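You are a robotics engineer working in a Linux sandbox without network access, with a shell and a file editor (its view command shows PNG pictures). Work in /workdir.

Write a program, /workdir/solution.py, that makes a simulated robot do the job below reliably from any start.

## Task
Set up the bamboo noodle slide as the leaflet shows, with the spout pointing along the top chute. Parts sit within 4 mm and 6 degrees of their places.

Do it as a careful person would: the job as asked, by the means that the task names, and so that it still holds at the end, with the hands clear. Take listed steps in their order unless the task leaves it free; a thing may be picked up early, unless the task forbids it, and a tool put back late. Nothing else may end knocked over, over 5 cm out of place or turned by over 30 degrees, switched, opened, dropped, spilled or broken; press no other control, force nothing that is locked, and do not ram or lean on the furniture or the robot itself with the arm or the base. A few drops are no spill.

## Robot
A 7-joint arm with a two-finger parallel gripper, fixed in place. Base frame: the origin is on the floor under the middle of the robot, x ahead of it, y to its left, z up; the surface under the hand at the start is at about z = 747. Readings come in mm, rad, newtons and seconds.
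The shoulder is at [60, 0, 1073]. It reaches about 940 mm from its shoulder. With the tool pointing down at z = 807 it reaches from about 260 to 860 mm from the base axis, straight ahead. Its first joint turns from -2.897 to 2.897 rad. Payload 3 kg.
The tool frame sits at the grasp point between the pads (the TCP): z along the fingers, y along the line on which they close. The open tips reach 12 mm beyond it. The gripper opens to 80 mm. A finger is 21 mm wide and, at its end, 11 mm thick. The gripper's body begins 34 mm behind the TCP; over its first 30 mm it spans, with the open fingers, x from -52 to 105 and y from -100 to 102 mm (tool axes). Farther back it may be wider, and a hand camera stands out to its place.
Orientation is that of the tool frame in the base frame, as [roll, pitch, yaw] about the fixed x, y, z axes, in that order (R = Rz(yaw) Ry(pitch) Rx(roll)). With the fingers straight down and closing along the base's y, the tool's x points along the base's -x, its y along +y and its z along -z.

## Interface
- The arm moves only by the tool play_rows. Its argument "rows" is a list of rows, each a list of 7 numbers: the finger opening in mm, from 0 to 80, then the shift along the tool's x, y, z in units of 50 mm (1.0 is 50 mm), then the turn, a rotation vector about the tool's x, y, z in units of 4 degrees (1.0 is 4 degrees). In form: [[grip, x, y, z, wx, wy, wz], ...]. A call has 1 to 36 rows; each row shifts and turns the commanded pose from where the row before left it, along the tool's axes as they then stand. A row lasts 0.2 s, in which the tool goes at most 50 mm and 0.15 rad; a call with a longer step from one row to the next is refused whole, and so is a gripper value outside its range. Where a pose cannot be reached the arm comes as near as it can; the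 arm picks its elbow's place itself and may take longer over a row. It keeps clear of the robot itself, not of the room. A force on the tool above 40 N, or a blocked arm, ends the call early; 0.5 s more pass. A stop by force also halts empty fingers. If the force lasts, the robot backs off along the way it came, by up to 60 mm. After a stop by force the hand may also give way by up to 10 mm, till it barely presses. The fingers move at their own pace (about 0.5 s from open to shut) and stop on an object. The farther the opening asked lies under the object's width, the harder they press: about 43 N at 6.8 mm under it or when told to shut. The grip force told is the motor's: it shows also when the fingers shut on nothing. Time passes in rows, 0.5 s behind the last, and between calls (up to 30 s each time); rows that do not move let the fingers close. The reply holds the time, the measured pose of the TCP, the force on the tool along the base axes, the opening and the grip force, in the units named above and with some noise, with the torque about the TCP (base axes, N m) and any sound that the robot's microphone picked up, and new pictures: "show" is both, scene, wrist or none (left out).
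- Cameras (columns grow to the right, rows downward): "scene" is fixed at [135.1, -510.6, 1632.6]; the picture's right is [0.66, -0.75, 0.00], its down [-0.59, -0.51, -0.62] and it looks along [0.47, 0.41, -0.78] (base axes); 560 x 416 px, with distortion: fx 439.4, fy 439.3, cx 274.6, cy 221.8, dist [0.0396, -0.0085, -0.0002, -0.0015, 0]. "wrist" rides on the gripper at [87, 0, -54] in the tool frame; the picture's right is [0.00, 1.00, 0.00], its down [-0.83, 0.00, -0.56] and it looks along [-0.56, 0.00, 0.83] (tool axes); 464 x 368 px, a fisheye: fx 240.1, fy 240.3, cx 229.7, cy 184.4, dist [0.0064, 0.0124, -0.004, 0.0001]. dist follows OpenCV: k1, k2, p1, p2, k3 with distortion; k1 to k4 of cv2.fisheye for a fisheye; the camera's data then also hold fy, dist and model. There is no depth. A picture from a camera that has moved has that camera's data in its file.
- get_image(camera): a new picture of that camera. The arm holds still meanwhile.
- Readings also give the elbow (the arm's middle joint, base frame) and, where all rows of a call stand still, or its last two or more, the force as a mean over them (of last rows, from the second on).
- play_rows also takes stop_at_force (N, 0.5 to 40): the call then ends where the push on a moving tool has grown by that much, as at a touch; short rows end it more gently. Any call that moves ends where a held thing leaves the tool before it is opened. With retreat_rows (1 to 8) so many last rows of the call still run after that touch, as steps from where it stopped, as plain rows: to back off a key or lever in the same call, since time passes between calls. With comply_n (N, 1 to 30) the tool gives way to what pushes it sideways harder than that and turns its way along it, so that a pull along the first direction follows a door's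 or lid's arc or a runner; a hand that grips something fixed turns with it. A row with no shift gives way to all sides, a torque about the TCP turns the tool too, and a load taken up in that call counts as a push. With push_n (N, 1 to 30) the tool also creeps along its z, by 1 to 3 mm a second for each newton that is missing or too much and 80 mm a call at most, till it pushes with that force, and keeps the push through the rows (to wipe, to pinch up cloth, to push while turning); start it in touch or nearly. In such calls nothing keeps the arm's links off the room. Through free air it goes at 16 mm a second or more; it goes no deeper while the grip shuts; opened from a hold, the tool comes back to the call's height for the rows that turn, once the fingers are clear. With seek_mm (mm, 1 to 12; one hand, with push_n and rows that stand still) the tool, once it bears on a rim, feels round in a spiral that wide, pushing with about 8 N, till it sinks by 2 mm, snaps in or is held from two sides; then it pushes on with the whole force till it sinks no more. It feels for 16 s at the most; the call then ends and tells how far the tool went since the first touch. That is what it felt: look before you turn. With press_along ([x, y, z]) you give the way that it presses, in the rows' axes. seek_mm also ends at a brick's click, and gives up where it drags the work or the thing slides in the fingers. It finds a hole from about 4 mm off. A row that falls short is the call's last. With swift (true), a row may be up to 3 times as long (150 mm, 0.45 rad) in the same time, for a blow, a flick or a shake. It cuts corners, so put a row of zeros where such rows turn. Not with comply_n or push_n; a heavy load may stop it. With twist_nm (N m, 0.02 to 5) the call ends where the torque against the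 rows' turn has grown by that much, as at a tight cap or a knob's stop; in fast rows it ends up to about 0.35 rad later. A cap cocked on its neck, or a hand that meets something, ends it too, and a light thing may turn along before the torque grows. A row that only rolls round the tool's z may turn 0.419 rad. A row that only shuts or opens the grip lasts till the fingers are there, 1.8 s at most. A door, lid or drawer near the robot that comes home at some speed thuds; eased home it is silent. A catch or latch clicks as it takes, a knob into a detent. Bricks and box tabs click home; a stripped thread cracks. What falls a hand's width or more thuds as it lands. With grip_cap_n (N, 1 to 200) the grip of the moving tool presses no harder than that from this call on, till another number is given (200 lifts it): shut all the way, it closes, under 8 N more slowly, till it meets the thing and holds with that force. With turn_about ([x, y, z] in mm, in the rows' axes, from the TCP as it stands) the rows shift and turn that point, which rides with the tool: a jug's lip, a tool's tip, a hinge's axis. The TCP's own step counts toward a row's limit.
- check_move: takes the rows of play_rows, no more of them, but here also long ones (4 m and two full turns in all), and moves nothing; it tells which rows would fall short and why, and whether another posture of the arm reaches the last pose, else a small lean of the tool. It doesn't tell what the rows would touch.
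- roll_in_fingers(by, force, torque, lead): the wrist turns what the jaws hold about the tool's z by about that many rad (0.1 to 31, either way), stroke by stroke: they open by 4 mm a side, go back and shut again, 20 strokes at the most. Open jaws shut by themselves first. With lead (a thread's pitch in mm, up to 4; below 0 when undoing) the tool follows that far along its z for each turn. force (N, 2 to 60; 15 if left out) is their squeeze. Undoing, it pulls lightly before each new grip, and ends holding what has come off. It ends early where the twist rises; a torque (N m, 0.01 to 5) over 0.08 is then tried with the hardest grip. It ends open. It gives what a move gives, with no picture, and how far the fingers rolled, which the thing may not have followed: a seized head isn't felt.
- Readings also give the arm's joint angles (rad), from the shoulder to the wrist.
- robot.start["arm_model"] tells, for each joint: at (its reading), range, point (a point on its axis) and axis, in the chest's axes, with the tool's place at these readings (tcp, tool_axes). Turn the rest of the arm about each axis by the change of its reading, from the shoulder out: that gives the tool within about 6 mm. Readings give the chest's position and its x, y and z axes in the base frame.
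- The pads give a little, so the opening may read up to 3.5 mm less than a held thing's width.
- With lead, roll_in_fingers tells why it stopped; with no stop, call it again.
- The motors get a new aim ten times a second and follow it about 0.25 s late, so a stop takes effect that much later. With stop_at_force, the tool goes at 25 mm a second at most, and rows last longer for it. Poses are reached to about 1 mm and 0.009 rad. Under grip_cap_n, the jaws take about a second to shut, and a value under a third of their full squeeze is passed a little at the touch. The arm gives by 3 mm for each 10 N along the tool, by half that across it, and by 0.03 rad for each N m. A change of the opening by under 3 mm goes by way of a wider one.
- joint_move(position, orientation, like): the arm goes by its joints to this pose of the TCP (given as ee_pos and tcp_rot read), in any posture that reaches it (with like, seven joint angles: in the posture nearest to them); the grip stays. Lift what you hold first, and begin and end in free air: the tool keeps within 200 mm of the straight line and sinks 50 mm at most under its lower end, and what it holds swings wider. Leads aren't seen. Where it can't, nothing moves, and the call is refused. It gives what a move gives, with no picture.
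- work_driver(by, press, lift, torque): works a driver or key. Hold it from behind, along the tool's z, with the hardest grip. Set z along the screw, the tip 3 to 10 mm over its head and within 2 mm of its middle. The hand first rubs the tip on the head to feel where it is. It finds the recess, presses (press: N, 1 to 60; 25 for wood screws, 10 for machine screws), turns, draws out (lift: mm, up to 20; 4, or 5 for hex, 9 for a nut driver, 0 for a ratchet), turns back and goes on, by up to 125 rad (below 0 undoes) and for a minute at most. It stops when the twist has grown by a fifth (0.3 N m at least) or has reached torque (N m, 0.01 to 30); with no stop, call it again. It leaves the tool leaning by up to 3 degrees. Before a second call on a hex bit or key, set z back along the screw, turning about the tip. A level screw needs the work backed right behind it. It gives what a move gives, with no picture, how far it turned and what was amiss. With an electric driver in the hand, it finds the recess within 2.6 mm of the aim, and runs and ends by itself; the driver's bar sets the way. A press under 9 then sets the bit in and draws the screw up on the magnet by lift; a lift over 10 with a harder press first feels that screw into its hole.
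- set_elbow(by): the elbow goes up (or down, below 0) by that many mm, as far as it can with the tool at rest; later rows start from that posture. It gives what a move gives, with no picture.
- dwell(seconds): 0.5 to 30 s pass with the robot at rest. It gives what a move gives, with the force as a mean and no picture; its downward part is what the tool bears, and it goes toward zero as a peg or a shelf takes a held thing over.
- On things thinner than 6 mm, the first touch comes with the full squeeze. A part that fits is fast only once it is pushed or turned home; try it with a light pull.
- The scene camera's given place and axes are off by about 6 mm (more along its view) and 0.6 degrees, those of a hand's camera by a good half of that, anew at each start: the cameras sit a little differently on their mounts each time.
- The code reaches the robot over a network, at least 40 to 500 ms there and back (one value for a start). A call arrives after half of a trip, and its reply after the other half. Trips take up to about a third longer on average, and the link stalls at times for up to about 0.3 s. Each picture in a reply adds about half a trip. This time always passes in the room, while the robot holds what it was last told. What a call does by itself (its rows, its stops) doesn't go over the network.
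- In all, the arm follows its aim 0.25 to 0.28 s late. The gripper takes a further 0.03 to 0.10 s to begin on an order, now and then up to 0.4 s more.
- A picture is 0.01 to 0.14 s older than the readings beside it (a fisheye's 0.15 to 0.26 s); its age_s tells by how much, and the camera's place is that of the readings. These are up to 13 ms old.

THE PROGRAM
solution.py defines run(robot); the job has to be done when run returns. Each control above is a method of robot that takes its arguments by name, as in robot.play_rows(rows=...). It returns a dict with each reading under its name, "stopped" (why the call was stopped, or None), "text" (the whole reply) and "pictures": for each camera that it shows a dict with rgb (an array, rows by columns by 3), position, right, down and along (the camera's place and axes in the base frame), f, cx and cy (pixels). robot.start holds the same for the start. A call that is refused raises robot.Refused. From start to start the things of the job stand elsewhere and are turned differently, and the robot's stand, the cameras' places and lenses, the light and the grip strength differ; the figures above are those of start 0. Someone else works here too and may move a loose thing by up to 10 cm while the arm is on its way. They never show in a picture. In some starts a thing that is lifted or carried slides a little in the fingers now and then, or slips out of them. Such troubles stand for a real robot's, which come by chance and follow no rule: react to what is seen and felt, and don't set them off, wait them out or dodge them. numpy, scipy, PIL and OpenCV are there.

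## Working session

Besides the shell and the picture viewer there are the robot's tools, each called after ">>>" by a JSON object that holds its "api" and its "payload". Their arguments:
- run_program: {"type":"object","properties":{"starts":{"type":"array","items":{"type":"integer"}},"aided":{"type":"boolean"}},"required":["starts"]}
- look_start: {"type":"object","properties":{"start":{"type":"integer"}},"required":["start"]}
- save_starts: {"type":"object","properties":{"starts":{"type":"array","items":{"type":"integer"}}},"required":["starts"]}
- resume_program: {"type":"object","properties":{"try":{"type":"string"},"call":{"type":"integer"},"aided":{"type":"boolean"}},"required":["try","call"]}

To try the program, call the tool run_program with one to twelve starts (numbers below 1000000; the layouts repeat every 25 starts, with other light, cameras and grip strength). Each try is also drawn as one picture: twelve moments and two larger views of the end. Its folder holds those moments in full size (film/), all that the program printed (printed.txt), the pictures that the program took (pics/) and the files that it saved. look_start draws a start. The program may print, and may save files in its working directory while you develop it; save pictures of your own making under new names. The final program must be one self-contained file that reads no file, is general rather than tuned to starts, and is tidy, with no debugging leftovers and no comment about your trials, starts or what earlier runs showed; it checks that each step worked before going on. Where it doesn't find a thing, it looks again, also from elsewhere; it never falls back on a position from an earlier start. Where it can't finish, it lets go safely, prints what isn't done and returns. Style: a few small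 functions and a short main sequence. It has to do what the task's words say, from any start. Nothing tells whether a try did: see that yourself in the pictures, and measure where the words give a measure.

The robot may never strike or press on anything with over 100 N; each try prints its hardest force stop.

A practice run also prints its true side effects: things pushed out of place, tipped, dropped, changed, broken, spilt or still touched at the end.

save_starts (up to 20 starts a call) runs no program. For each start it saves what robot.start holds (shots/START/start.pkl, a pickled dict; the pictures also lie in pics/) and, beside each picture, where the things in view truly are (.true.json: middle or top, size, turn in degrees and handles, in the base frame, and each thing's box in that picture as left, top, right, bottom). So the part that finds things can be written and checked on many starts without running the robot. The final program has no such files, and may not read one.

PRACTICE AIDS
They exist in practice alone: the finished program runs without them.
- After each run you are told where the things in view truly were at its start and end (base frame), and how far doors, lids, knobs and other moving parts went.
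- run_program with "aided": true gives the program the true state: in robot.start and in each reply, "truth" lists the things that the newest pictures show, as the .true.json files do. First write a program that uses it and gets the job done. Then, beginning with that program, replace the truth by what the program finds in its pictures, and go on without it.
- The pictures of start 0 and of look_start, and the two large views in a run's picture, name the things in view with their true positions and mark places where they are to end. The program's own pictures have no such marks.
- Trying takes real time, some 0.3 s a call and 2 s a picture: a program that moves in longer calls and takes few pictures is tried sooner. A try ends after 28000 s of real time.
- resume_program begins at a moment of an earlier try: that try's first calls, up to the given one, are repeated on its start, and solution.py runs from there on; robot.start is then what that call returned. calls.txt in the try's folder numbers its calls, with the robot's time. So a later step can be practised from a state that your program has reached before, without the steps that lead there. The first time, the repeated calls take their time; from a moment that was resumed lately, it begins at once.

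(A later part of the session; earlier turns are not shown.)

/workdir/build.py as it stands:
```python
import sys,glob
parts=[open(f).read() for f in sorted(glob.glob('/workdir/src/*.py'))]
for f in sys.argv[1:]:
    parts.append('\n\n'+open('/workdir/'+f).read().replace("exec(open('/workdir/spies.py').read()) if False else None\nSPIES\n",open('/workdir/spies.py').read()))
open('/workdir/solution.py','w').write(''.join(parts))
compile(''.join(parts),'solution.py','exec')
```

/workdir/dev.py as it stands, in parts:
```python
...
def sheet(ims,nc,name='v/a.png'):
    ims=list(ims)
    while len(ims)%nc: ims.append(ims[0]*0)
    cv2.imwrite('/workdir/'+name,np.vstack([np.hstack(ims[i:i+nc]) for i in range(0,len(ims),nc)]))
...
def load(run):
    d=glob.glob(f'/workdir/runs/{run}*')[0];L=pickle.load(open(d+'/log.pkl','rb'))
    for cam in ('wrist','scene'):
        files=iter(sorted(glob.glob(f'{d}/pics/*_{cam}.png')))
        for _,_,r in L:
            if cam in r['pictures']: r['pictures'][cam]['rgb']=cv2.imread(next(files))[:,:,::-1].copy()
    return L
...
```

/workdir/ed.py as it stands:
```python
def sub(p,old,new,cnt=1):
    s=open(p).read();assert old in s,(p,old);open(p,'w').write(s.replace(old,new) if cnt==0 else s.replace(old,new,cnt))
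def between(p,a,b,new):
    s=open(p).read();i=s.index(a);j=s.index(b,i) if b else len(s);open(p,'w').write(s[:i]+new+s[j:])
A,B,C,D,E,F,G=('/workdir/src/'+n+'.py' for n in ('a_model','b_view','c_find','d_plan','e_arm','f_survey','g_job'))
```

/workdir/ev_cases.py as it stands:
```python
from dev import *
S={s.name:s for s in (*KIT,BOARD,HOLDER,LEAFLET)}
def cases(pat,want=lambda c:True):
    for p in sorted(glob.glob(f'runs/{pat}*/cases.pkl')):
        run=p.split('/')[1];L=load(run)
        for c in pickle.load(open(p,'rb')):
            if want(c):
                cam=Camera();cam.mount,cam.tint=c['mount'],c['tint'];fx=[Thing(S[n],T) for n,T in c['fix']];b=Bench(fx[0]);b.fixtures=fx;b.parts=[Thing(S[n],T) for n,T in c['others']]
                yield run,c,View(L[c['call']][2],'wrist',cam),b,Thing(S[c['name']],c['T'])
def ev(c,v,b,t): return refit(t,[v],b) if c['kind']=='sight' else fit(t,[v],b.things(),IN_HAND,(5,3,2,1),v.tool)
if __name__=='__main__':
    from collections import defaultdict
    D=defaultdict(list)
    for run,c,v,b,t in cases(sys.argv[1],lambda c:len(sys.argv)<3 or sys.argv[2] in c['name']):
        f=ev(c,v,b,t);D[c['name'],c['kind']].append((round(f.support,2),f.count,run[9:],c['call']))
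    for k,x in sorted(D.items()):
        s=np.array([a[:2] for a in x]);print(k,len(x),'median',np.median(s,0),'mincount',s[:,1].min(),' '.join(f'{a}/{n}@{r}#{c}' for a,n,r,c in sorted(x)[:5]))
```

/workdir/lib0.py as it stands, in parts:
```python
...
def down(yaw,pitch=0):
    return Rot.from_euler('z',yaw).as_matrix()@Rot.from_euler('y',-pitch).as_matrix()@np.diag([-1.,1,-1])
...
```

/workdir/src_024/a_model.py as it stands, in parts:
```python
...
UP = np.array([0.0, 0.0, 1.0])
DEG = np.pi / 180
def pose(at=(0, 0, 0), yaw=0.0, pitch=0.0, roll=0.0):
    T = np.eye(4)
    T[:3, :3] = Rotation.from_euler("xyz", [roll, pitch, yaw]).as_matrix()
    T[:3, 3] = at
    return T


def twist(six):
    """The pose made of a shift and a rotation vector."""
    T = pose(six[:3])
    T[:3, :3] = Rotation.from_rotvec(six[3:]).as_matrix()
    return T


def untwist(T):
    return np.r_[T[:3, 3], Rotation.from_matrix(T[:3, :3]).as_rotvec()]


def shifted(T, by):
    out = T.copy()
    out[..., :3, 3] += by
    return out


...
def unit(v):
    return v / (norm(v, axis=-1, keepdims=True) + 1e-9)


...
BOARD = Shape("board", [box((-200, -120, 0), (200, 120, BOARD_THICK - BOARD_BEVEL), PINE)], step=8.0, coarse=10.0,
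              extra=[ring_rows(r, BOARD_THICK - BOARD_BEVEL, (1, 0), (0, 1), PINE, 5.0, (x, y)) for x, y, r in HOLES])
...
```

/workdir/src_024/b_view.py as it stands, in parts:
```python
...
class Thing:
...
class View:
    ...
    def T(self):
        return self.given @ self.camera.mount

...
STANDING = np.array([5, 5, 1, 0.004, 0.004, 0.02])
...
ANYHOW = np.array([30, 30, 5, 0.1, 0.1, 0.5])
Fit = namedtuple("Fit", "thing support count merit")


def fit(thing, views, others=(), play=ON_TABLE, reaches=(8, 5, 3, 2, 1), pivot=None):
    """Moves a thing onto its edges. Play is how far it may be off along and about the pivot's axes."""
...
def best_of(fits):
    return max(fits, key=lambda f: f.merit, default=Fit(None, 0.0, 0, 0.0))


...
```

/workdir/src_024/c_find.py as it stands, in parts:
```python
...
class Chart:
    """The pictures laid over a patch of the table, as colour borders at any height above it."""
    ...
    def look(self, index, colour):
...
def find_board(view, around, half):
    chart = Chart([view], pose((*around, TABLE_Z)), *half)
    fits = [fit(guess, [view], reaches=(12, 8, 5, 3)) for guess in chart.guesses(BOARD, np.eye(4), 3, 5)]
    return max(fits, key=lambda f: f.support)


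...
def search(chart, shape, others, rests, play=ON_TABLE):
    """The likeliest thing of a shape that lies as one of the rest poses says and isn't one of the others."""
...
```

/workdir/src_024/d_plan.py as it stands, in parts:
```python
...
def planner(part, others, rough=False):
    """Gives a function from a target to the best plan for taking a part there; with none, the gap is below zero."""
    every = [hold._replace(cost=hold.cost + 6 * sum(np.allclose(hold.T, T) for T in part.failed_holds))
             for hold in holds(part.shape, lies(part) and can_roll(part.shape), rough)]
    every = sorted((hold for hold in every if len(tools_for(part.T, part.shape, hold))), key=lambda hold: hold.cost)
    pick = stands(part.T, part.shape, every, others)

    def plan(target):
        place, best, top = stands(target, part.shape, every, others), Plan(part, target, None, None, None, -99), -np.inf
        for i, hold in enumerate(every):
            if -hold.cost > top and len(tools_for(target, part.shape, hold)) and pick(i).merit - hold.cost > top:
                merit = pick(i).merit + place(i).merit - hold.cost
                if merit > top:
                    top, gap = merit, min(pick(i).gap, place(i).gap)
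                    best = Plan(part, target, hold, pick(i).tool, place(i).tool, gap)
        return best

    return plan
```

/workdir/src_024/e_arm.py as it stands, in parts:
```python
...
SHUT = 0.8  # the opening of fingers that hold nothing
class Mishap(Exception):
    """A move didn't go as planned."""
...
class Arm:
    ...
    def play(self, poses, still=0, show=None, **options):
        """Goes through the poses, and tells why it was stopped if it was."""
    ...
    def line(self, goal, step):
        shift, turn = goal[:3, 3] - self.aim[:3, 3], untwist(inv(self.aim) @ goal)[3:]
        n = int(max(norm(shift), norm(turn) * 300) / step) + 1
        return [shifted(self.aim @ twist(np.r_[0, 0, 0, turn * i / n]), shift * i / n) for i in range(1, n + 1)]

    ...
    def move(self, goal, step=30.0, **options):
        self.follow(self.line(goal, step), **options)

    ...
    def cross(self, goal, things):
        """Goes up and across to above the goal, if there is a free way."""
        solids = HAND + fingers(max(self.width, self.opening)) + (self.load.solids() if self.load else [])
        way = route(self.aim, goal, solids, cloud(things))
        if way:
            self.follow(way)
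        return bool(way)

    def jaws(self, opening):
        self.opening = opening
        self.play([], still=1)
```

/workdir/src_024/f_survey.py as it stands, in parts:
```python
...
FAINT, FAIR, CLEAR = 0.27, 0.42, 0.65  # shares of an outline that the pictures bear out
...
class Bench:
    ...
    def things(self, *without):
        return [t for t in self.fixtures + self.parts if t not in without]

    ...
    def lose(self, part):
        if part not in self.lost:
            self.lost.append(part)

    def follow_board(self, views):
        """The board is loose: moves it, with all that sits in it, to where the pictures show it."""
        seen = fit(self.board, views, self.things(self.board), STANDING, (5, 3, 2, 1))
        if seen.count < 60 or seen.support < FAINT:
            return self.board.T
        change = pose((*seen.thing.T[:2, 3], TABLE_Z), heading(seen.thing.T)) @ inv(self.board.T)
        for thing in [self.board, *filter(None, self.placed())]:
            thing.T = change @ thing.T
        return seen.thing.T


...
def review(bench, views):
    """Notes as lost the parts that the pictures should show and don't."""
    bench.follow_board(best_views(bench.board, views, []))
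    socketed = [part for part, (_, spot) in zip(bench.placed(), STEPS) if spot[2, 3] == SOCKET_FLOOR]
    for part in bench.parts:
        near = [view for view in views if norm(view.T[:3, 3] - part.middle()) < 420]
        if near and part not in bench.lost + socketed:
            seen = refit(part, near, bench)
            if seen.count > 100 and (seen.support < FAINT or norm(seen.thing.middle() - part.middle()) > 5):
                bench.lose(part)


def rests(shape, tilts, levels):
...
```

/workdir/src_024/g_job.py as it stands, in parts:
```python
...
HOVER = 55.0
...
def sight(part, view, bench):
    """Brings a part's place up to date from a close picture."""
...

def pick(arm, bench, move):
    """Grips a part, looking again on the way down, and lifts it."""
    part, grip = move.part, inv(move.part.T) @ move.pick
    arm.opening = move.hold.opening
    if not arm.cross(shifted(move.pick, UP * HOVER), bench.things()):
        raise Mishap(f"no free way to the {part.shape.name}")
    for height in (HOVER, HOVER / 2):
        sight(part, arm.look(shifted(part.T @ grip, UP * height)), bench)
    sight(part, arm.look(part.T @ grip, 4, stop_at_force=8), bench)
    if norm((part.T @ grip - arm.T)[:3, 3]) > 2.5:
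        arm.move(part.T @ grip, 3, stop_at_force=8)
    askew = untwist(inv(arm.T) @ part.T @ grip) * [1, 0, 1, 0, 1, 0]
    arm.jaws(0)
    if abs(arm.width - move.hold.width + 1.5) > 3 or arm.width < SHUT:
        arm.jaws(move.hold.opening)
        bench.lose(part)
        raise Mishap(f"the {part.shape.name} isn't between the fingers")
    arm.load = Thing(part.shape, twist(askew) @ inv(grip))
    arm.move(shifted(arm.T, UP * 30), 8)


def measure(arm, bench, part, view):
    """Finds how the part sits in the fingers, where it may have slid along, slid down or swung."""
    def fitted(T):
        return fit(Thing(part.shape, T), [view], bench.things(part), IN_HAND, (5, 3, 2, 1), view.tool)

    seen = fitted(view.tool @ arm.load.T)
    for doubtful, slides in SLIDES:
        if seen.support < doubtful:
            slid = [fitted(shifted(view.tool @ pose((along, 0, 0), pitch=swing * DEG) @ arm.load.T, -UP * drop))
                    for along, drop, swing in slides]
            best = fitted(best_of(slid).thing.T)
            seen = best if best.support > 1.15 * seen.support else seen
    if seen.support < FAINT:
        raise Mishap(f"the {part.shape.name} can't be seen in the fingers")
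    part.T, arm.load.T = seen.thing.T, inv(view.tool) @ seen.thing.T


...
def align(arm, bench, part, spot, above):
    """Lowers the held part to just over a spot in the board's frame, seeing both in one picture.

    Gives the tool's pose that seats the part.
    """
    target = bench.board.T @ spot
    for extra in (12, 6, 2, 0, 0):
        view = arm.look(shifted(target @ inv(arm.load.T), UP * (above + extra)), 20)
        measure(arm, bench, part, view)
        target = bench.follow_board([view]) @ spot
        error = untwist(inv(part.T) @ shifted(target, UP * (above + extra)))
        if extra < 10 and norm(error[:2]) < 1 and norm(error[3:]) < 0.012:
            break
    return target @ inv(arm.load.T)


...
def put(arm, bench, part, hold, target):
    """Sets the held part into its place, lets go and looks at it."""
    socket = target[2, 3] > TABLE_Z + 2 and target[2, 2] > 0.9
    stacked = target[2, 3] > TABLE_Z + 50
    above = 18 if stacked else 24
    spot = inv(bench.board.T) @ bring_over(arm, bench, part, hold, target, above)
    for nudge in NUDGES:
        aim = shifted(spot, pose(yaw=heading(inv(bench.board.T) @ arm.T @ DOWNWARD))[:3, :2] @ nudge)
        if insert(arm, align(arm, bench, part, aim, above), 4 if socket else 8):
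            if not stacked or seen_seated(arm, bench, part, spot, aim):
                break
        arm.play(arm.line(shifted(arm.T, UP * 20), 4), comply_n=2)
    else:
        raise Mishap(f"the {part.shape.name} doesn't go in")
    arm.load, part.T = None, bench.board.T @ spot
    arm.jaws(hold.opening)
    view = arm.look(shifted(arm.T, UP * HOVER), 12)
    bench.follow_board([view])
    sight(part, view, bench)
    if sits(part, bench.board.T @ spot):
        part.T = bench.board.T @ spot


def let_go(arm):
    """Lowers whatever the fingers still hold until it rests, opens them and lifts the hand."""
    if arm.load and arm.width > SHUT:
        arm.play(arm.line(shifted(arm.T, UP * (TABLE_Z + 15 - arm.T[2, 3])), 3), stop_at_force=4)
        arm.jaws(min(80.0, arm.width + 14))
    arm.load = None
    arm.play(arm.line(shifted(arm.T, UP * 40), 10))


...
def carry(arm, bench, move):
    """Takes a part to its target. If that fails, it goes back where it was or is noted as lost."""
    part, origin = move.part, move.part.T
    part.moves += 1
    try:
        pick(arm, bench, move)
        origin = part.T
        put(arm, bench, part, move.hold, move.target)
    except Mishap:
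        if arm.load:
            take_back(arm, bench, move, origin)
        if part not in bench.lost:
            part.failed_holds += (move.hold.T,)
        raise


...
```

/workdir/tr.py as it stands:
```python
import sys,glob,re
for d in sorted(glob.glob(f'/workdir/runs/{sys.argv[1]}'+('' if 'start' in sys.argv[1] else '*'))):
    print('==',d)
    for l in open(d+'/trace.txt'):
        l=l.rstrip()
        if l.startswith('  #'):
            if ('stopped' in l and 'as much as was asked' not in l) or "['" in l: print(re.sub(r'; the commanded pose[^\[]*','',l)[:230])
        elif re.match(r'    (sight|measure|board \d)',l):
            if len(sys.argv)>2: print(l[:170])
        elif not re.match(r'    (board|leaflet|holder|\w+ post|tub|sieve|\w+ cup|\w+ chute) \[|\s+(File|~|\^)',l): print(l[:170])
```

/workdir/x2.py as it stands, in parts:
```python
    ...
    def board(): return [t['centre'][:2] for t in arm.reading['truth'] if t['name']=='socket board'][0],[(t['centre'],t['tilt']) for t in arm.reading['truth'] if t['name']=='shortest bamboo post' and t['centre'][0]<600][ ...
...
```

View /workdir/v/a.png

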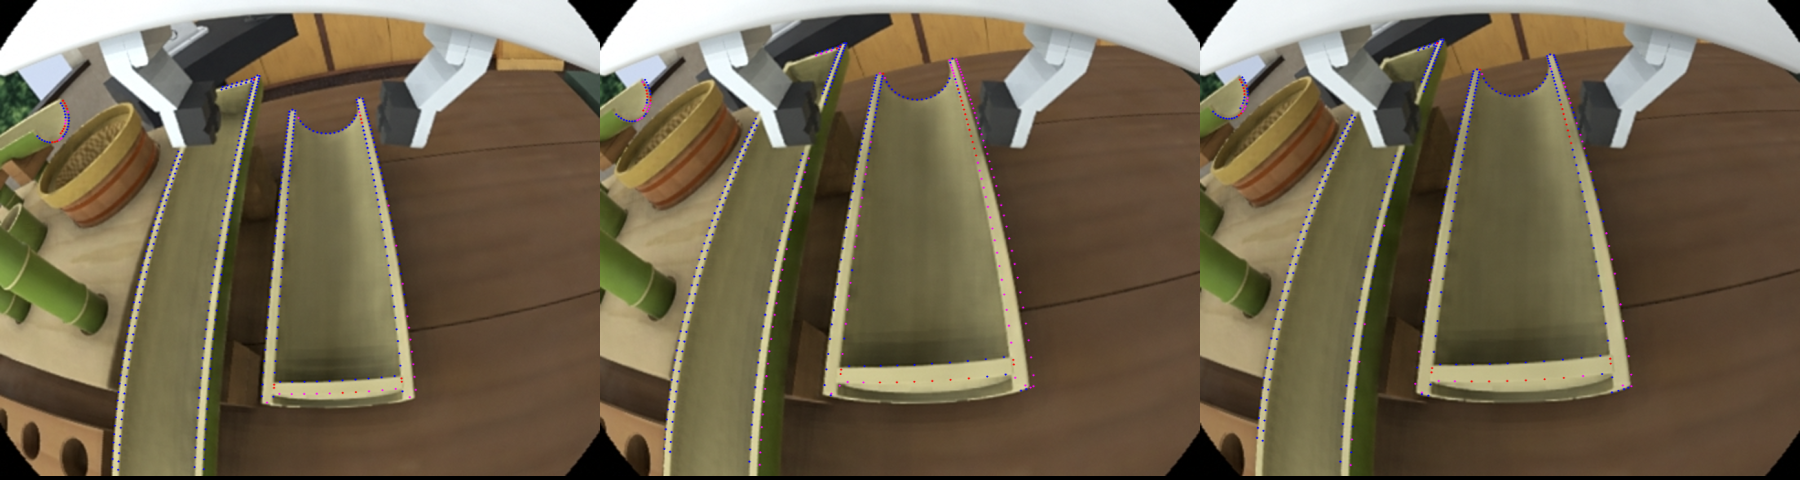

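```bash
cd /workdir && cat > e1.py <<'E'
from ed import *
between(G,'def pick(arm, bench, move):','def measure(','''def backed(T, by):
    """A tool pose drawn upward, the way that the open fingers slide past what stands between them."""
    return shifted(T, unit(UP - T[2, 1] * T[:3, 1]) * by)


def close_in(arm, bench, move, grip):
    """Brings the open fingers round a part, looking again on the way down."""
    part, arm.opening = move.part, move.hold.opening
    if not arm.cross(backed(move.pick, HOVER), bench.things()):
        raise Mishap(f"no free way to the {part.shape.name}")
    for height in (HOVER, HOVER / 2, 0):
        goal = backed(part.T @ grip, height)
        sight(part, arm.look(goal) if height else arm.look(goal, 4, stop_at_force=8), bench)
        off = untwist(inv(move.pick) @ part.T @ grip)
        if norm(off[:3]) > 12 or norm(off[3:]) > 12 * DEG:
            raise Mishap(f"the {part.shape.name} doesn't stand as planned")
    if norm((part.T @ grip - arm.T)[:3, 3]) > 2.5:
        arm.move(part.T @ grip, 3, stop_at_force=8)


def pick(arm, bench, move):
    """Grips a part and lifts it."""
    part, grip = move.part, inv(move.part.T) @ move.pick
    close_in(arm, bench, move, grip)
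    askew = untwist(inv(arm.T) @ part.T @ grip) * [1, 0, 1, 0, 1, 0]
    arm.jaws(0)
    if abs(arm.width - move.hold.width + 1.5) > 3 or arm.width < SHUT:
        arm.jaws(move.hold.opening)
        bench.lose(part)
        raise Mishap(f"the {part.shape.name} isn't between the fingers")
    arm.load = Thing(part.shape, twist(askew) @ inv(grip))
    arm.move(shifted(arm.T, UP * 30), 8)


''')
sub(G,'view = arm.look(shifted(arm.T, UP * HOVER), 12)','view = arm.look(backed(arm.T, HOVER), 12)')
sub(G,'arm.play(arm.line(shifted(arm.T, UP * 40), 10))','arm.play(arm.line(backed(arm.T, 40), 10))')
sub(G,'''        bench.lose(part)
        let_go(arm)
''','''        bench.lose(part)
''')
sub(G,'''        if part not in bench.lost:
            part.failed_holds += (move.hold.T,)
''','''        let_go(arm)
        part.failed_holds += (move.hold.T,)
''')
sub(D,'hold.cost + 6 * sum(','hold.cost + 4 * sum(')
E
python e1.py; cat runs/02[238]*/trace.txt | grep -E "^    board [0-9]" | awk '{split($2,a,"/"); if (a[2]>=60) print a[1], a[2]}' | sort -n | head -8 | tr '\n' ';'; cat > t52.py <<'E'
from ev_cases import *
rng=np.random.default_rng(1)
for run,c,v,b,t in cases('023',lambda c:c['kind']=='measure' and c['name'] in ('tub','sieve')):
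    if v.tool[2,3]>850 or rng.random()<.6: continue
    b.parts.append(t);T=b.board.T.copy();a=rng.uniform(0,7);d=rng.uniform(20,100);b.board.T=T@pose((d*np.cos(a),d*np.sin(a),0),rng.uniform(-.3,.3))
    f=fit(b.board,[v],b.things(b.board),STANDING,(5,3,2,1));t0=time.time()
    g=search(Chart([v],b.board.T,130,130),BOARD,[t],[np.eye(4)]) if len(sys.argv)>1 else find_board(v,b.board.T[:2,3],(130,130))
    print(run,c['call'],round(d),round(f.support,2),f.count,'->',round(g.support,2),g.count,untwist(inv(T)@g.thing.T)[[0,1,5]]*[1,1,57],round(time.time()-t0,1))
E
python t52.py
```

```text
0.54 184;0.61 187;0.62 182;0.63 177;0.63 195;0.66 214;0.70 187;0.71 276;023_start26 32 96 0.16 43 -> 0.19 45 [186.8  78.3 -20.3] 0.5
023_start27 32 64 0.2 52 -> 0.46 182 [ 0.17 -0.35  0.11] 0.4
023_start29 31 46 0.05 139 -> 0.54 196 [0.1  0.48 0.09] 0.6
023_start35 32 59 0.07 182 -> 0.72 246 [ 0.16 -0.21  0.03] 0.6
023_start38 31 63 0.05 154 -> 0.73 254 [ 0.06  0.22 -0.03] 0.6
023_start38 33 29 0.13 164 -> 0.74 236 [ 0.12 -0.01 -0.01] 0.4
023_start38 34 93 0.06 117 -> 0.74 236 [ 0.05 -0.28  0.01] 0.5
023_start39 32 67 0.16 65 -> 0.55 53 [  16.44 -158.93   61.14] 0.5
023_start39 46 61 0.09 232 -> 0.76 276 [-0.38 -0.62  0.05] 0.3
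023_start39 48 83 0.12 173 -> 0.75 271 [-0.   -0.56  0.04] 0.3
023_start46 31 27 0.08 239 -> 0.74 294 [0.26 0.26 0.03] 0.6
023_start46 32 58 0.12 194 -> 0.74 288 [ 0.16 -0.33  0.  ] 0.5
023_start46 34 87 0.07 150 -> 0.75 270 [-0.28  0.04  0.05] 0.5
023_start47 31 97 0.13 60 -> 0.48 198 [-0.09  0.5   0.06] 0.4
```

```bash
cd /workdir && cat > e1.py <<'E'
from ed import *
sub(F,'''        if seen.count < 60 or seen.support < FAINT:
            return self.board.T
''','''        if seen.count > 40 and seen.support < FAINT:
            elsewhere = find_board(views[0], self.board.T[:2, 3], (130, 130))
            seen = elsewhere if elsewhere.count > 150 and elsewhere.support > FAIR else seen
        if seen.count < 60 or seen.support < FAINT:
            return self.board.T
''')
sub(B,'''Fit = namedtuple("Fit", "thing support count merit")
''','''Fit = namedtuple("Fit", "thing support count merit")
NO_FIT = Fit(None, 0.0, 0, 0.0)
''')
sub(B,'default=Fit(None, 0.0, 0, 0.0))','default=NO_FIT)')
sub(C,'key=lambda f: f.support)','key=lambda f: f.support, default=NO_FIT)')
sub(G,'''        target = bench.follow_board([view]) @ spot
        error = untwist(inv(part.T) @ shifted(target, UP * (above + extra)))
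''','''        expected, target = target, bench.follow_board([view]) @ spot
        if norm((target - expected)[:3, 3]) > 15:
            raise Mishap("the board has moved")
        error = untwist(inv(part.T) @ shifted(target, UP * (above + extra)))
''')
E
python e1.py; cat x3.py; python build.py wrap.py
```

```text
# dev: drop things on purpose in transit
import random
_cross=Arm.cross;DROPS=[0];RNG=random.Random(int(time.time()*1000)+id(DROPS))
def _cross2(s,goal,things):
    if s.load and norm((goal-s.T)[:2,3])>60 and DROPS[0]<5 and RNG.random()<DROP_P.get(s.load.shape.name.split()[-1],0):
        DROPS[0]+=1
        solids = HAND + fingers(max(s.width, s.opening)) + s.load.solids()
        way = route(s.aim, goal, solids, cloud(things));k=RNG.randint(1,len(way))
        s.play(way[:k]);REC.say('DROP',s.load.shape.name,k,'of',len(way),'foot height',round((s.T@s.load.T)[2,3]-747))
        s.jaws(s.width+8);s.play([],still=2);s.jaws(0);raise Mishap('dropped on purpose')
    return _cross(s,goal,things)
Arm.cross=_cross2
DROP_P=dict(tub=.2,sieve=.25,cup=.3,post=.2,chute=.35)
```

```bash
cd /workdir && python build.py wrap.py x3.py && rm -rf src_029 && cp -r src src_029
```

```text
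(no output)
```

>>> {"api": "run_program", "payload": {"starts": [100,108,112,115,116,118,106,102]}}

```text
start 100: the program ran to its end; ended at 1386 s after 520 calls; force stops 0; side effects: none; picture: runs/029_start100/film.png
truly, at the start (base frame, mm): socket board middle [591.0, 0.0, 760.0], turned -90.0 degrees; shortest bamboo post middle [861.0, 4.0, 782.0], turned -39.0 degrees; shortest bamboo post middle [777.0, -233.0, 782.0], turned -169.0 degrees; short bamboo post middle [759.0, 0.0, 809.0], turned -90.0 degrees; short bamboo post middle [760.0, -168.0, 809.0], turned -90.0 degrees; tall bamboo post middle [758.0, 168.0, 832.0], turned -90.0 degrees; tall bamboo post middle [759.0, -56.0, 832.0], turned -90.0 degrees; tallest bamboo post middle [759.0, 56.0, 857.0], turned -90.0 degrees; long bamboo chute middle [581.0, 265.0, 777.0], turned 2.0 degrees; short bamboo chute middle [608.0, 343.0, 776.0], turned -180.0 degrees; long bamboo chute middle [660.0, 414.0, 777.0], turned 179.0 degrees; bamboo dipping cup middle [768.0, -383.0, 774.0], turned -85.0 degrees; bamboo dipping cup middle [620.0, -420.0, 774.0], turned 9.0 degrees; bamboo spout cup middle [498.0, -430.0, 786.0], turned -83.0 degrees; small cedar tub middle [521.0, -293.0, 772.0], turned -114.0 degrees; woven noodle sieve middle [678.0, -278.0, 768.0], turned -93.0 degrees
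truly, at the end (base frame, mm): socket board middle [591.0, 0.0, 760.0], turned -90.0 degrees; shortest bamboo post middle [521.0, 20.0, 790.0], turned -20.0 degrees; shortest bamboo post middle [521.0, -99.0, 790.0], turned -146.0 degrees; short bamboo post middle [656.0, -145.0, 813.0], turned 131.0 degrees; short bamboo post middle [576.0, -145.0, 813.0], turned -70.0 degrees; tall bamboo post middle [666.0, 61.0, 836.0], turned -79.0 degrees; tall bamboo post middle [666.0, -60.0, 836.0], turned -99.0 degrees; tallest bamboo post middle [666.0, 171.0, 861.0], turned -70.0 degrees; long bamboo chute middle [666.0, 0.0, 935.0], turned -90.0 degrees; short bamboo chute middle [615.0, -145.0, 888.0], turned 180.0 degrees; long bamboo chute middle [521.0, -39.0, 843.0], turned 90.0 degrees; bamboo dipping cup middle [594.0, 20.0, 782.0], turned -87.0 degrees; bamboo dipping cup middle [594.0, -61.0, 782.0], turned 93.0 degrees; bamboo spout cup middle [666.0, 152.0, 994.0], turned -90.0 degrees; small cedar tub middle [537.0, 125.0, 780.0], turned -62.0 degrees; woven noodle sieve middle [537.0, 125.0, 798.0], turned -42.0 degrees
Trying again: dropped on purpose
Trying again: dropped on purpose
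Trying again: the sieve isn't where it was
Trying again: dropped on purpose
Trying again: dropped on purpose
Trying again: dropped on purpose
Trying again: stopped in row 3: the force on the tool changed by as much as was asked; the commanded pose now lies on the row's line, as far along as the tool got
Trying again: the shortest post isn't where it was
The slide is set up.
cpu 315

start 108: the program ran to its end; ended at 651 s after 217 calls; force stops 0; side effects: none; picture: runs/029_start108/film.png
truly, at the start (base frame, mm): socket board middle [364.0, 444.0, 760.0], turned -47.0 degrees; shortest bamboo post middle [498.0, 705.0, 782.0], turned 165.0 degrees; shortest bamboo post middle [559.0, 627.0, 782.0], turned 164.0 degrees; short bamboo post middle [474.0, 579.0, 809.0], turned -45.0 degrees; short bamboo post middle [592.0, 460.0, 809.0], turned -45.0 degrees; tall bamboo post middle [356.0, 699.0, 832.0], turned -45.0 degrees; tall bamboo post middle [513.0, 540.0, 832.0], turned -45.0 degrees; tallest bamboo post middle [434.0, 619.0, 857.0], turned -45.0 degrees; long bamboo chute middle [192.0, 635.0, 777.0], turned 46.0 degrees; short bamboo chute middle [73.0, 700.0, 776.0], turned 37.0 degrees; long bamboo chute middle [31.0, 843.0, 777.0], turned -149.0 degrees; bamboo dipping cup middle [585.0, 108.0, 774.0], turned -56.0 degrees; bamboo dipping cup middle [773.0, 105.0, 774.0], turned -44.0 degrees; bamboo spout cup middle [791.0, 224.0, 786.0], turned -33.0 degrees; small cedar tub middle [516.0, 197.0, 772.0], turned 128.0 degrees; woven noodle sieve middle [645.0, 288.0, 768.0], turned -123.0 degrees
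truly, at the end (base frame, mm): socket board middle [364.0, 444.0, 760.0], turned -47.0 degrees; shortest bamboo post middle [498.0, 705.0, 782.0], turned 165.0 degrees; shortest bamboo post middle [559.0, 627.0, 782.0], turned 164.0 degrees; short bamboo post middle [474.0, 579.0, 809.0], turned -45.0 degrees; short bamboo post middle [592.0, 460.0, 809.0], turned -45.0 degrees; tall bamboo post middle [356.0, 699.0, 832.0], turned -45.0 degrees; tall bamboo post middle [513.0, 540.0, 832.0], turned -45.0 degrees; tallest bamboo post middle [435.0, 590.0, 856.0], turned -33.0 degrees; long bamboo chute middle [192.0, 635.0, 777.0], turned 46.0 degrees; short bamboo chute middle [73.0, 700.0, 776.0], turned 37.0 degrees; long bamboo chute middle [31.0, 843.0, 777.0], turned -149.0 degrees; bamboo dipping cup middle [407.0, 401.0, 782.0], turned 4.0 degrees; bamboo dipping cup middle [353.0, 460.0, 782.0], turned -30.0 degrees; bamboo spout cup middle [791.0, 224.0, 786.0], turned -33.0 degrees; small cedar tub middle [240.0, 499.0, 780.0], turned -180.0 degrees; woven noodle sieve middle [240.0, 498.0, 798.0], turned -83.0 degrees
Trying again: dropped on purpose
Trying again: stopped in row 8: the held thing left the tool; the commanded pose is now the measured one
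Trying again: dropped on purpose
Trying again: stopped in row 10: the held thing left the tool; the commanded pose is now the measured one
Trying again: stopped in row 7: the held thing left the tool; the commanded pose is now the measured one
Stopped: the tallest post wasn't found. Not set up: shortest post, shortest post, short post, short post, tall post, tall post, tallest post, long chute, short chute, long chute, spout cup.
cpu 182

start 112: the program ran to its end; ended at 1015 s after 356 calls; force stops 0; side effects: none; picture: runs/029_start112/film.png
truly, at the start (base frame, mm): socket board middle [394.0, 399.0, 760.0], turned -48.0 degrees; shortest bamboo post middle [632.0, 561.0, 782.0], turned -24.0 degrees; shortest bamboo post middle [536.0, 717.0, 782.0], turned -8.0 degrees; short bamboo post middle [527.0, 519.0, 809.0], turned -47.0 degrees; short bamboo post middle [641.0, 396.0, 809.0], turned -47.0 degrees; tall bamboo post middle [413.0, 642.0, 832.0], turned -47.0 degrees; tall bamboo post middle [565.0, 478.0, 832.0], turned -47.0 degrees; tallest bamboo post middle [489.0, 560.0, 857.0], turned -47.0 degrees; long bamboo chute middle [226.0, 609.0, 777.0], turned 47.0 degrees; short bamboo chute middle [171.0, 692.0, 776.0], turned -142.0 degrees; long bamboo chute middle [143.0, 793.0, 777.0], turned -142.0 degrees; bamboo dipping cup middle [662.0, 20.0, 774.0], turned 144.0 degrees; bamboo dipping cup middle [680.0, 231.0, 774.0], turned 36.0 degrees; bamboo spout cup middle [854.0, 181.0, 786.0], turned -97.0 degrees; small cedar tub middle [591.0, 131.0, 772.0], turned 59.0 degrees; woven noodle sieve middle [776.0, 63.0, 768.0], turned -52.0 degrees
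truly, at the end (base frame, mm): socket board middle [394.0, 399.0, 760.0], turned -48.0 degrees; shortest bamboo post middle [328.0, 367.0, 790.0], turned -164.0 degrees; shortest bamboo post middle [408.0, 278.0, 790.0], turned 21.0 degrees; short bamboo post middle [539.0, 334.0, 813.0], turned -32.0 degrees; short bamboo post middle [479.0, 281.0, 813.0], turned -17.0 degrees; tall bamboo post middle [409.0, 494.0, 836.0], turned -46.0 degrees; tall bamboo post middle [490.0, 405.0, 836.0], turned -24.0 degrees; tallest bamboo post middle [335.0, 576.0, 861.0], turned -38.0 degrees; long bamboo chute middle [225.0, 610.0, 777.0], turned 49.0 degrees; short bamboo chute middle [300.0, 616.0, 792.0], turned -131.0 degrees; long bamboo chute middle [368.0, 323.0, 843.0], turned 132.0 degrees; bamboo dipping cup middle [435.0, 356.0, 782.0], turned -146.0 degrees; bamboo dipping cup middle [383.0, 416.0, 782.0], turned 45.0 degrees; bamboo spout cup middle [854.0, 181.0, 786.0], turned -97.0 degrees; small cedar tub middle [270.0, 455.0, 780.0], turned 108.0 degrees; woven noodle sieve middle [270.0, 456.0, 798.0], turned 8.0 degrees
Trying again: the dipping cup isn't where it was
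Trying again: dropped on purpose
Trying again: dropped on purpose
Trying again: dropped on purpose
Stopped: the short chute wasn't found. Not set up: short chute, long chute, spout cup.
cpu 245

start 115: the program ran to its end; ended at 958 s after 385 calls; force stops 0; side effects: none; picture: runs/029_start115/film.png
truly, at the start (base frame, mm): socket board middle [439.0, 418.0, 760.0], turned -46.0 degrees; shortest bamboo post middle [415.0, 808.0, 782.0], turned -67.0 degrees; shortest bamboo post middle [740.0, 399.0, 782.0], turned -169.0 degrees; short bamboo post middle [553.0, 586.0, 809.0], turned -43.0 degrees; short bamboo post middle [676.0, 472.0, 809.0], turned -43.0 degrees; tall bamboo post middle [430.0, 701.0, 832.0], turned -43.0 degrees; tall bamboo post middle [594.0, 548.0, 832.0], turned -43.0 degrees; tallest bamboo post middle [512.0, 625.0, 857.0], turned -43.0 degrees; long bamboo chute middle [88.0, 809.0, 777.0], turned 43.0 degrees; short bamboo chute middle [217.0, 649.0, 776.0], turned -124.0 degrees; long bamboo chute middle [207.0, 823.0, 777.0], turned -136.0 degrees; bamboo dipping cup middle [760.0, 55.0, 774.0], turned -137.0 degrees; bamboo dipping cup middle [784.0, 159.0, 774.0], turned -28.0 degrees; bamboo spout cup middle [853.0, 288.0, 786.0], turned -125.0 degrees; small cedar tub middle [613.0, 184.0, 772.0], turned -132.0 degrees; woven noodle sieve middle [711.0, 301.0, 768.0], turned -45.0 degrees
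truly, at the end (base frame, mm): socket board middle [439.0, 418.0, 760.0], turned -46.0 degrees; shortest bamboo post middle [458.0, 297.0, 790.0], turned 28.0 degrees; shortest bamboo post middle [375.0, 384.0, 790.0], turned -30.0 degrees; short bamboo post middle [586.0, 358.0, 813.0], turned 158.0 degrees; short bamboo post middle [528.0, 302.0, 813.0], turned -13.0 degrees; tall bamboo post middle [451.0, 513.0, 836.0], turned 165.0 degrees; tall bamboo post middle [534.0, 427.0, 836.0], turned -43.0 degrees; tallest bamboo post middle [375.0, 593.0, 861.0], turned -37.0 degrees; long bamboo chute middle [416.0, 341.0, 843.0], turned 134.0 degrees; short bamboo chute middle [557.0, 330.0, 888.0], turned -136.0 degrees; long bamboo chute middle [493.0, 470.0, 935.0], turned -46.0 degrees; bamboo dipping cup middle [483.0, 377.0, 782.0], turned -127.0 degrees; bamboo dipping cup middle [427.0, 434.0, 782.0], turned 62.0 degrees; bamboo spout cup middle [389.0, 579.0, 994.0], turned -47.0 degrees; small cedar tub middle [313.0, 470.0, 780.0], turned -71.0 degrees; woven noodle sieve middle [314.0, 470.0, 798.0], turned -20.0 degrees
Trying again: dropped on purpose
Trying again: stopped in row 9: the held thing left the tool; the commanded pose is now the measured one
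Trying again: dropped on purpose
Trying again: dropped on purpose
The slide is set up.
cpu 122

start 116: the program ran to its end; ended at 1032 s after 414 calls; force stops 0; side effects: none; picture: runs/029_start116/film.png
truly, at the start (base frame, mm): socket board middle [522.0, -47.0, 760.0], turned -92.0 degrees; shortest bamboo post middle [811.0, 7.0, 782.0], turned -89.0 degrees; shortest bamboo post middle [835.0, -71.0, 782.0], turned -29.0 degrees; short bamboo post middle [694.0, -50.0, 809.0], turned -91.0 degrees; short bamboo post middle [692.0, -218.0, 809.0], turned -91.0 degrees; tall bamboo post middle [697.0, 118.0, 832.0], turned -91.0 degrees; tall bamboo post middle [694.0, -106.0, 832.0], turned -91.0 degrees; tallest bamboo post middle [695.0, 6.0, 857.0], turned -91.0 degrees; long bamboo chute middle [541.0, 222.0, 777.0], turned 2.0 degrees; short bamboo chute middle [527.0, 319.0, 776.0], turned -6.0 degrees; long bamboo chute middle [631.0, 454.0, 777.0], turned 179.0 degrees; bamboo dipping cup middle [551.0, -600.0, 774.0], turned 96.0 degrees; bamboo dipping cup middle [490.0, -445.0, 774.0], turned 78.0 degrees; bamboo spout cup middle [683.0, -532.0, 786.0], turned 108.0 degrees; small cedar tub middle [506.0, -341.0, 772.0], turned -87.0 degrees; woven noodle sieve middle [716.0, -376.0, 768.0], turned -16.0 degrees
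truly, at the end (base frame, mm): socket board middle [522.0, -47.0, 760.0], turned -92.0 degrees; shortest bamboo post middle [450.0, -146.0, 790.0], turned -38.0 degrees; shortest bamboo post middle [453.0, -26.0, 790.0], turned 7.0 degrees; short bamboo post middle [503.0, -191.0, 813.0], turned -150.0 degrees; short bamboo post middle [583.0, -194.0, 813.0], turned -81.0 degrees; tall bamboo post middle [596.0, -110.0, 836.0], turned -109.0 degrees; tall bamboo post middle [599.0, 11.0, 836.0], turned -53.0 degrees; tallest bamboo post middle [602.0, 121.0, 861.0], turned -81.0 degrees; long bamboo chute middle [598.0, -50.0, 935.0], turned -92.0 degrees; short bamboo chute middle [543.0, -194.0, 888.0], turned 178.0 degrees; long bamboo chute middle [452.0, -85.0, 843.0], turned 88.0 degrees; bamboo dipping cup middle [523.0, -108.0, 782.0], turned 117.0 degrees; bamboo dipping cup middle [526.0, -28.0, 782.0], turned 88.0 degrees; bamboo spout cup middle [602.0, 101.0, 994.0], turned -91.0 degrees; small cedar tub middle [471.0, 78.0, 780.0], turned -38.0 degrees; woven noodle sieve middle [471.0, 77.0, 798.0], turned 65.0 degrees
Trying again: dropped on purpose
Trying again: dropped on purpose
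Trying again: dropped on purpose
Trying again: dropped on purpose
Trying again: stopped in row 8: the held thing left the tool; the commanded pose is now the measured one
Trying again: dropped on purpose
The slide is set up.
cpu 159

start 118: the program ran to its end; ended at 880 s after 324 calls; force stops 0; side effects: slide chute2 on the floor; picture: runs/029_start118/film.png
truly, at the start (base frame, mm): socket board middle [360.0, 451.0, 760.0], turned -42.0 degrees; shortest bamboo post middle [392.0, 755.0, 782.0], turned 21.0 degrees; shortest bamboo post middle [556.0, 638.0, 782.0], turned -32.0 degrees; short bamboo post middle [496.0, 567.0, 809.0], turned -45.0 degrees; short bamboo post middle [615.0, 448.0, 809.0], turned -45.0 degrees; tall bamboo post middle [378.0, 686.0, 832.0], turned -45.0 degrees; tall bamboo post middle [536.0, 528.0, 832.0], turned -45.0 degrees; tallest bamboo post middle [457.0, 607.0, 857.0], turned -45.0 degrees; long bamboo chute middle [231.0, 676.0, 777.0], turned 46.0 degrees; short bamboo chute middle [147.0, 699.0, 776.0], turned -135.0 degrees; long bamboo chute middle [15.0, 776.0, 777.0], turned -174.0 degrees; bamboo dipping cup middle [635.0, 199.0, 774.0], turned 135.0 degrees; bamboo dipping cup middle [740.0, 137.0, 774.0], turned -137.0 degrees; bamboo spout cup middle [767.0, 240.0, 786.0], turned 32.0 degrees; small cedar tub middle [505.0, 182.0, 772.0], turned 140.0 degrees; woven noodle sieve middle [664.0, 339.0, 768.0], turned -146.0 degrees
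truly, at the end (base frame, mm): socket board middle [360.0, 451.0, 760.0], turned -42.0 degrees; shortest bamboo post middle [387.0, 332.0, 790.0], turned -36.0 degrees; shortest bamboo post middle [298.0, 412.0, 790.0], turned 169.0 degrees; short bamboo post middle [511.0, 402.0, 813.0], turned -105.0 degrees; short bamboo post middle [458.0, 343.0, 813.0], turned -33.0 degrees; tall bamboo post middle [455.0, 468.0, 836.0], turned -64.0 degrees; tall bamboo post middle [366.0, 547.0, 836.0], turned -33.0 degrees; tallest bamboo post middle [284.0, 621.0, 861.0], turned -38.0 degrees; long bamboo chute middle [231.0, 676.0, 777.0], turned 46.0 degrees; short bamboo chute middle [147.0, 699.0, 776.0], turned -135.0 degrees; long bamboo chute middle [-147.0, 290.0, 30.0], turned -157.0 degrees; bamboo dipping cup middle [348.0, 467.0, 782.0], turned 146.0 degrees; bamboo dipping cup middle [407.0, 413.0, 782.0], turned -97.0 degrees; bamboo spout cup middle [767.0, 240.0, 786.0], turned 32.0 degrees; small cedar tub middle [231.0, 494.0, 780.0], turned -167.0 degrees; woven noodle sieve middle [231.0, 494.0, 798.0], turned -96.0 degrees
Trying again: dropped on purpose
Trying again: dropped on purpose
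Trying again: dropped on purpose
Trying again: dropped on purpose
Trying again: dropped on purpose
Stopped: the long chute wasn't found. Not set up: long chute, short chute, long chute, spout cup.
cpu 216

start 106: the program ran to its end; ended at 553 s after 168 calls; force stops 0; side effects: none; picture: runs/029_start106/film.png
truly, at the start (base frame, mm): socket board middle [378.0, 367.0, 760.0], turned -45.0 degrees; shortest bamboo post middle [308.0, 632.0, 782.0], turned 164.0 degrees; shortest bamboo post middle [581.0, 573.0, 782.0], turned -92.0 degrees; short bamboo post middle [496.0, 496.0, 809.0], turned -45.0 degrees; short bamboo post middle [615.0, 378.0, 809.0], turned -45.0 degrees; tall bamboo post middle [378.0, 615.0, 832.0], turned -45.0 degrees; tall bamboo post middle [536.0, 457.0, 832.0], turned -45.0 degrees; tallest bamboo post middle [457.0, 536.0, 857.0], turned -45.0 degrees; long bamboo chute middle [85.0, 815.0, 777.0], turned 51.0 degrees; short bamboo chute middle [123.0, 558.0, 776.0], turned -162.0 degrees; long bamboo chute middle [71.0, 680.0, 777.0], turned -133.0 degrees; bamboo dipping cup middle [637.0, 65.0, 774.0], turned 120.0 degrees; bamboo dipping cup middle [727.0, 295.0, 774.0], turned -147.0 degrees; bamboo spout cup middle [777.0, 183.0, 786.0], turned -42.0 degrees; small cedar tub middle [508.0, 109.0, 772.0], turned -47.0 degrees; woven noodle sieve middle [649.0, 229.0, 768.0], turned -44.0 degrees
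truly, at the end (base frame, mm): socket board middle [378.0, 367.0, 760.0], turned -45.0 degrees; shortest bamboo post middle [314.0, 332.0, 790.0], turned 33.0 degrees; shortest bamboo post middle [449.0, 489.0, 760.0], turned -137.0 degrees; short bamboo post middle [505.0, 505.0, 810.0], turned -46.0 degrees; short bamboo post middle [615.0, 378.0, 809.0], turned -45.0 degrees; tall bamboo post middle [378.0, 615.0, 832.0], turned -45.0 degrees; tall bamboo post middle [536.0, 457.0, 832.0], turned -45.0 degrees; tallest bamboo post middle [596.0, 80.0, 853.0], turned -90.0 degrees; long bamboo chute middle [85.0, 815.0, 777.0], turned 51.0 degrees; short bamboo chute middle [123.0, 558.0, 776.0], turned -162.0 degrees; long bamboo chute middle [71.0, 680.0, 777.0], turned -133.0 degrees; bamboo dipping cup middle [366.0, 383.0, 782.0], turned 141.0 degrees; bamboo dipping cup middle [422.0, 327.0, 782.0], turned 163.0 degrees; bamboo spout cup middle [777.0, 183.0, 786.0], turned -42.0 degrees; small cedar tub middle [251.0, 417.0, 780.0], turned 2.0 degrees; woven noodle sieve middle [252.0, 417.0, 798.0], turned 6.0 degrees
Trying again: dropped on purpose
Stopped: the short post wasn't found. Not set up: shortest post, short post, short post, tall post, tall post, tallest post, long chute, short chute, long chute, spout cup.
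cpu 188

start 102: the program ran to its end; ended at 914 s after 376 calls; force stops 0; side effects: none; picture: runs/029_start102/film.png
truly, at the start (base frame, mm): socket board middle [371.0, 442.0, 760.0], turned -45.0 degrees; shortest bamboo post middle [581.0, 569.0, 782.0], turned 149.0 degrees; shortest bamboo post middle [526.0, 687.0, 782.0], turned -28.0 degrees; short bamboo post middle [496.0, 567.0, 809.0], turned -45.0 degrees; short bamboo post middle [615.0, 448.0, 809.0], turned -45.0 degrees; tall bamboo post middle [378.0, 686.0, 832.0], turned -45.0 degrees; tall bamboo post middle [536.0, 527.0, 832.0], turned -45.0 degrees; tallest bamboo post middle [457.0, 607.0, 857.0], turned -45.0 degrees; long bamboo chute middle [261.0, 706.0, 777.0], turned -134.0 degrees; short bamboo chute middle [66.0, 682.0, 776.0], turned 39.0 degrees; long bamboo chute middle [28.0, 799.0, 777.0], turned 51.0 degrees; bamboo dipping cup middle [823.0, 265.0, 774.0], turned 2.0 degrees; bamboo dipping cup middle [769.0, 138.0, 774.0], turned -169.0 degrees; bamboo spout cup middle [726.0, 372.0, 786.0], turned -49.0 degrees; small cedar tub middle [552.0, 178.0, 772.0], turned 159.0 degrees; woven noodle sieve middle [638.0, 304.0, 768.0], turned -35.0 degrees
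truly, at the end (base frame, mm): socket board middle [371.0, 442.0, 760.0], turned -45.0 degrees; short bamboo post middle [520.0, 386.0, 813.0], turned -76.0 degrees; short bamboo post middle [463.0, 328.0, 813.0], turned -45.0 degrees; tall bamboo post middle [466.0, 453.0, 836.0], turned -60.0 degrees; tall bamboo post middle [382.0, 538.0, 836.0], turned -43.0 degrees; tallest bamboo post middle [304.0, 616.0, 861.0], turned -36.0 degrees; long bamboo chute middle [424.0, 496.0, 935.0], turned -45.0 degrees; short bamboo chute middle [492.0, 357.0, 888.0], turned -135.0 degrees; long bamboo chute middle [350.0, 364.0, 843.0], turned 135.0 degrees; bamboo dipping cup middle [359.0, 457.0, 782.0], turned -35.0 degrees; bamboo dipping cup middle [417.0, 401.0, 782.0], turned -88.0 degrees; bamboo spout cup middle [317.0, 602.0, 994.0], turned -45.0 degrees; small cedar tub middle [244.0, 492.0, 780.0], turned -152.0 degrees; woven noodle sieve middle [244.0, 491.0, 798.0], turned 5.0 degrees; post holder middle [496.0, 567.0, 757.0], turned -45.0 degrees
Trying again: dropped on purpose
Trying again: the dipping cup doesn't stand as planned
Trying again: dropped on purpose
Trying again: dropped on purpose
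Trying again: dropped on purpose
Trying again: dropped on purpose
Trying again: stopped in row 4: the held thing left the tool; the commanded pose is now the measured one
The slide is set up.
cpu 136
```

```bash
cd /workdir; for s in 108 112 118 106; do python tr.py 029_start$s | grep -v "insert True" | cut -c1-150 | tail -9; done; python - <<'E'
import cv2,glob,numpy as np
ims=[]
for s in (108,112,106):
    im=cv2.imread(sorted(glob.glob(f'runs/029_start{s}/film/*'))[-1]);print(im.shape);ims.append(cv2.resize(im,(640,480)))
cv2.imwrite('v/a.png',np.hstack(ims))
E
```

```text
CARRY #123 dipping cup [350  39  23] lying to [320  40   0] gap 10 pick [ 89. -54.] place [110.  36.] cost 5.5
CARRY #136 dipping cup [320  40   0] to [-20   3   8] gap 19 pick [ -0. -12.] place [-20. -12.] cost 0.6
CARRY #149 dipping cup [396 -65   0] to [60  3  8] gap 24 pick [ 2. -0.] place [28. -0.] cost 0.0
CARRY #162 tallest post [-81 170   4] to [360   0   0] gap 30 pick [ 8. -0.] place [ 0. -0.] cost 0.0
  #169 n20  [ 373.2  530.1 1028.9] F [0.1 0.9 4.4] w 0.2  stopped in row 7: the held thing left the tool
MISHAP stopped in row 7: the held thing left the tool; the commanded pose is now the measured one (last fit 0.63/218)
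FIND #176 tallest post lost [] [-59  68  95]
FIND #198 tallest post lost [] [-59  68  95]
FIND #216 tallest post lost [] [-59  68  95]
CARRY #265 tallest post [361   0   0] to [-170   75    8] gap 30 pick [-0. -0.] place [ 2. -0.] cost 0.0
CARRY #281 long chute [-459   77    0] to [ 40 -70  66] gap 18 pick [141. -24.] place [ 96. -24.] cost 7.5
CARRY #296 short chute [-366   30    0] to [145  25 112] gap 30 pick [-39.  -0.] place [11. -0.] cost 0.0
DROP short chute 12 of 24 foot height 243
  #304 n1  [ 309.9  603.5 1041.4] F [ 0.2  0.4 -0.5] w 54.3   ['heard: thud']
MISHAP dropped on purpose (last fit 1.02/171)
FIND #313 short chute lost [] [-207   74  243]
FIND #335 short chute lost [] [-208   75  243]
FIND #355 short chute lost [] [-208   75  243]
FIND #250 tallest post found [187   0  26]
CARRY #250 tallest post [187   0  26] to [-170   75    8] gap 30 pick [ 6. 12.] place [ 3. 12.] cost 0.6
CARRY #264 long chute [-471   13    0] to [ 40 -70  66] gap 30 pick [101.   0.] place [97. -0.] cost 5.0
DROP long chute 10 of 25 foot height 168
  #272 n1  [ 51.1 597.9 966.9] F [-0.5  0.8  0.6] w 57.1   ['heard: thud']
MISHAP dropped on purpose (last fit 0.89/249)
FIND #281 long chute lost [] [-362 -136  168]
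FIND #303 long chute lost [] [-362 -135  168]
FIND #323 long chute lost [] [-363 -135  168]
CARRY #89 tallest post [-65 175   4] to [360 -40   0] gap 30 pick [4. 0.] place [ 0. -0.] cost 0.0
CARRY #102 shortest post [ -4 288   0] to [100 -70   8] gap 19 pick [50.  0.] place [-7. -0.] cost 0.0
DROP shortest post 10 of 22 foot height 165
  #110 n1  [448.1 444.  955.8] F [0.1 0.  0.5] w 32.9   ['heard: thud']
MISHAP dropped on purpose (last fit 0.62/146)
FIND #119 shortest post found [ -4 135  15]
FIND #125 short post lost [] [ -9 175   4]
FIND #147 short post lost [] [-10 176   4]
FIND #167 short post lost [] [ -9 175   4]
(400, 640, 3)
(400, 640, 3)
(400, 640, 3)
```

```bash
cd /workdir && cat > t53.py <<'E'
# python t53.py run call...: plain wrist pictures
from dev import *
ims=[]
for a in sys.argv[1:]:
    run,ks=a.split('#');L=load(run)
    for k in map(int,ks.split(',')):
        while 'wrist' not in L[k][2]['pictures']: k-=1
        ims.append(np.ascontiguousarray(L[k][2]['pictures']['wrist']['rgb'][::-1,::-1,::-1]))
sheet(ims,min(4,len(ims)))
E
python t53.py 029_start108#174,176,196,198 029_start112#311,313,333,335 029_start106#117,119,123,125
```

```text
(no output)
```

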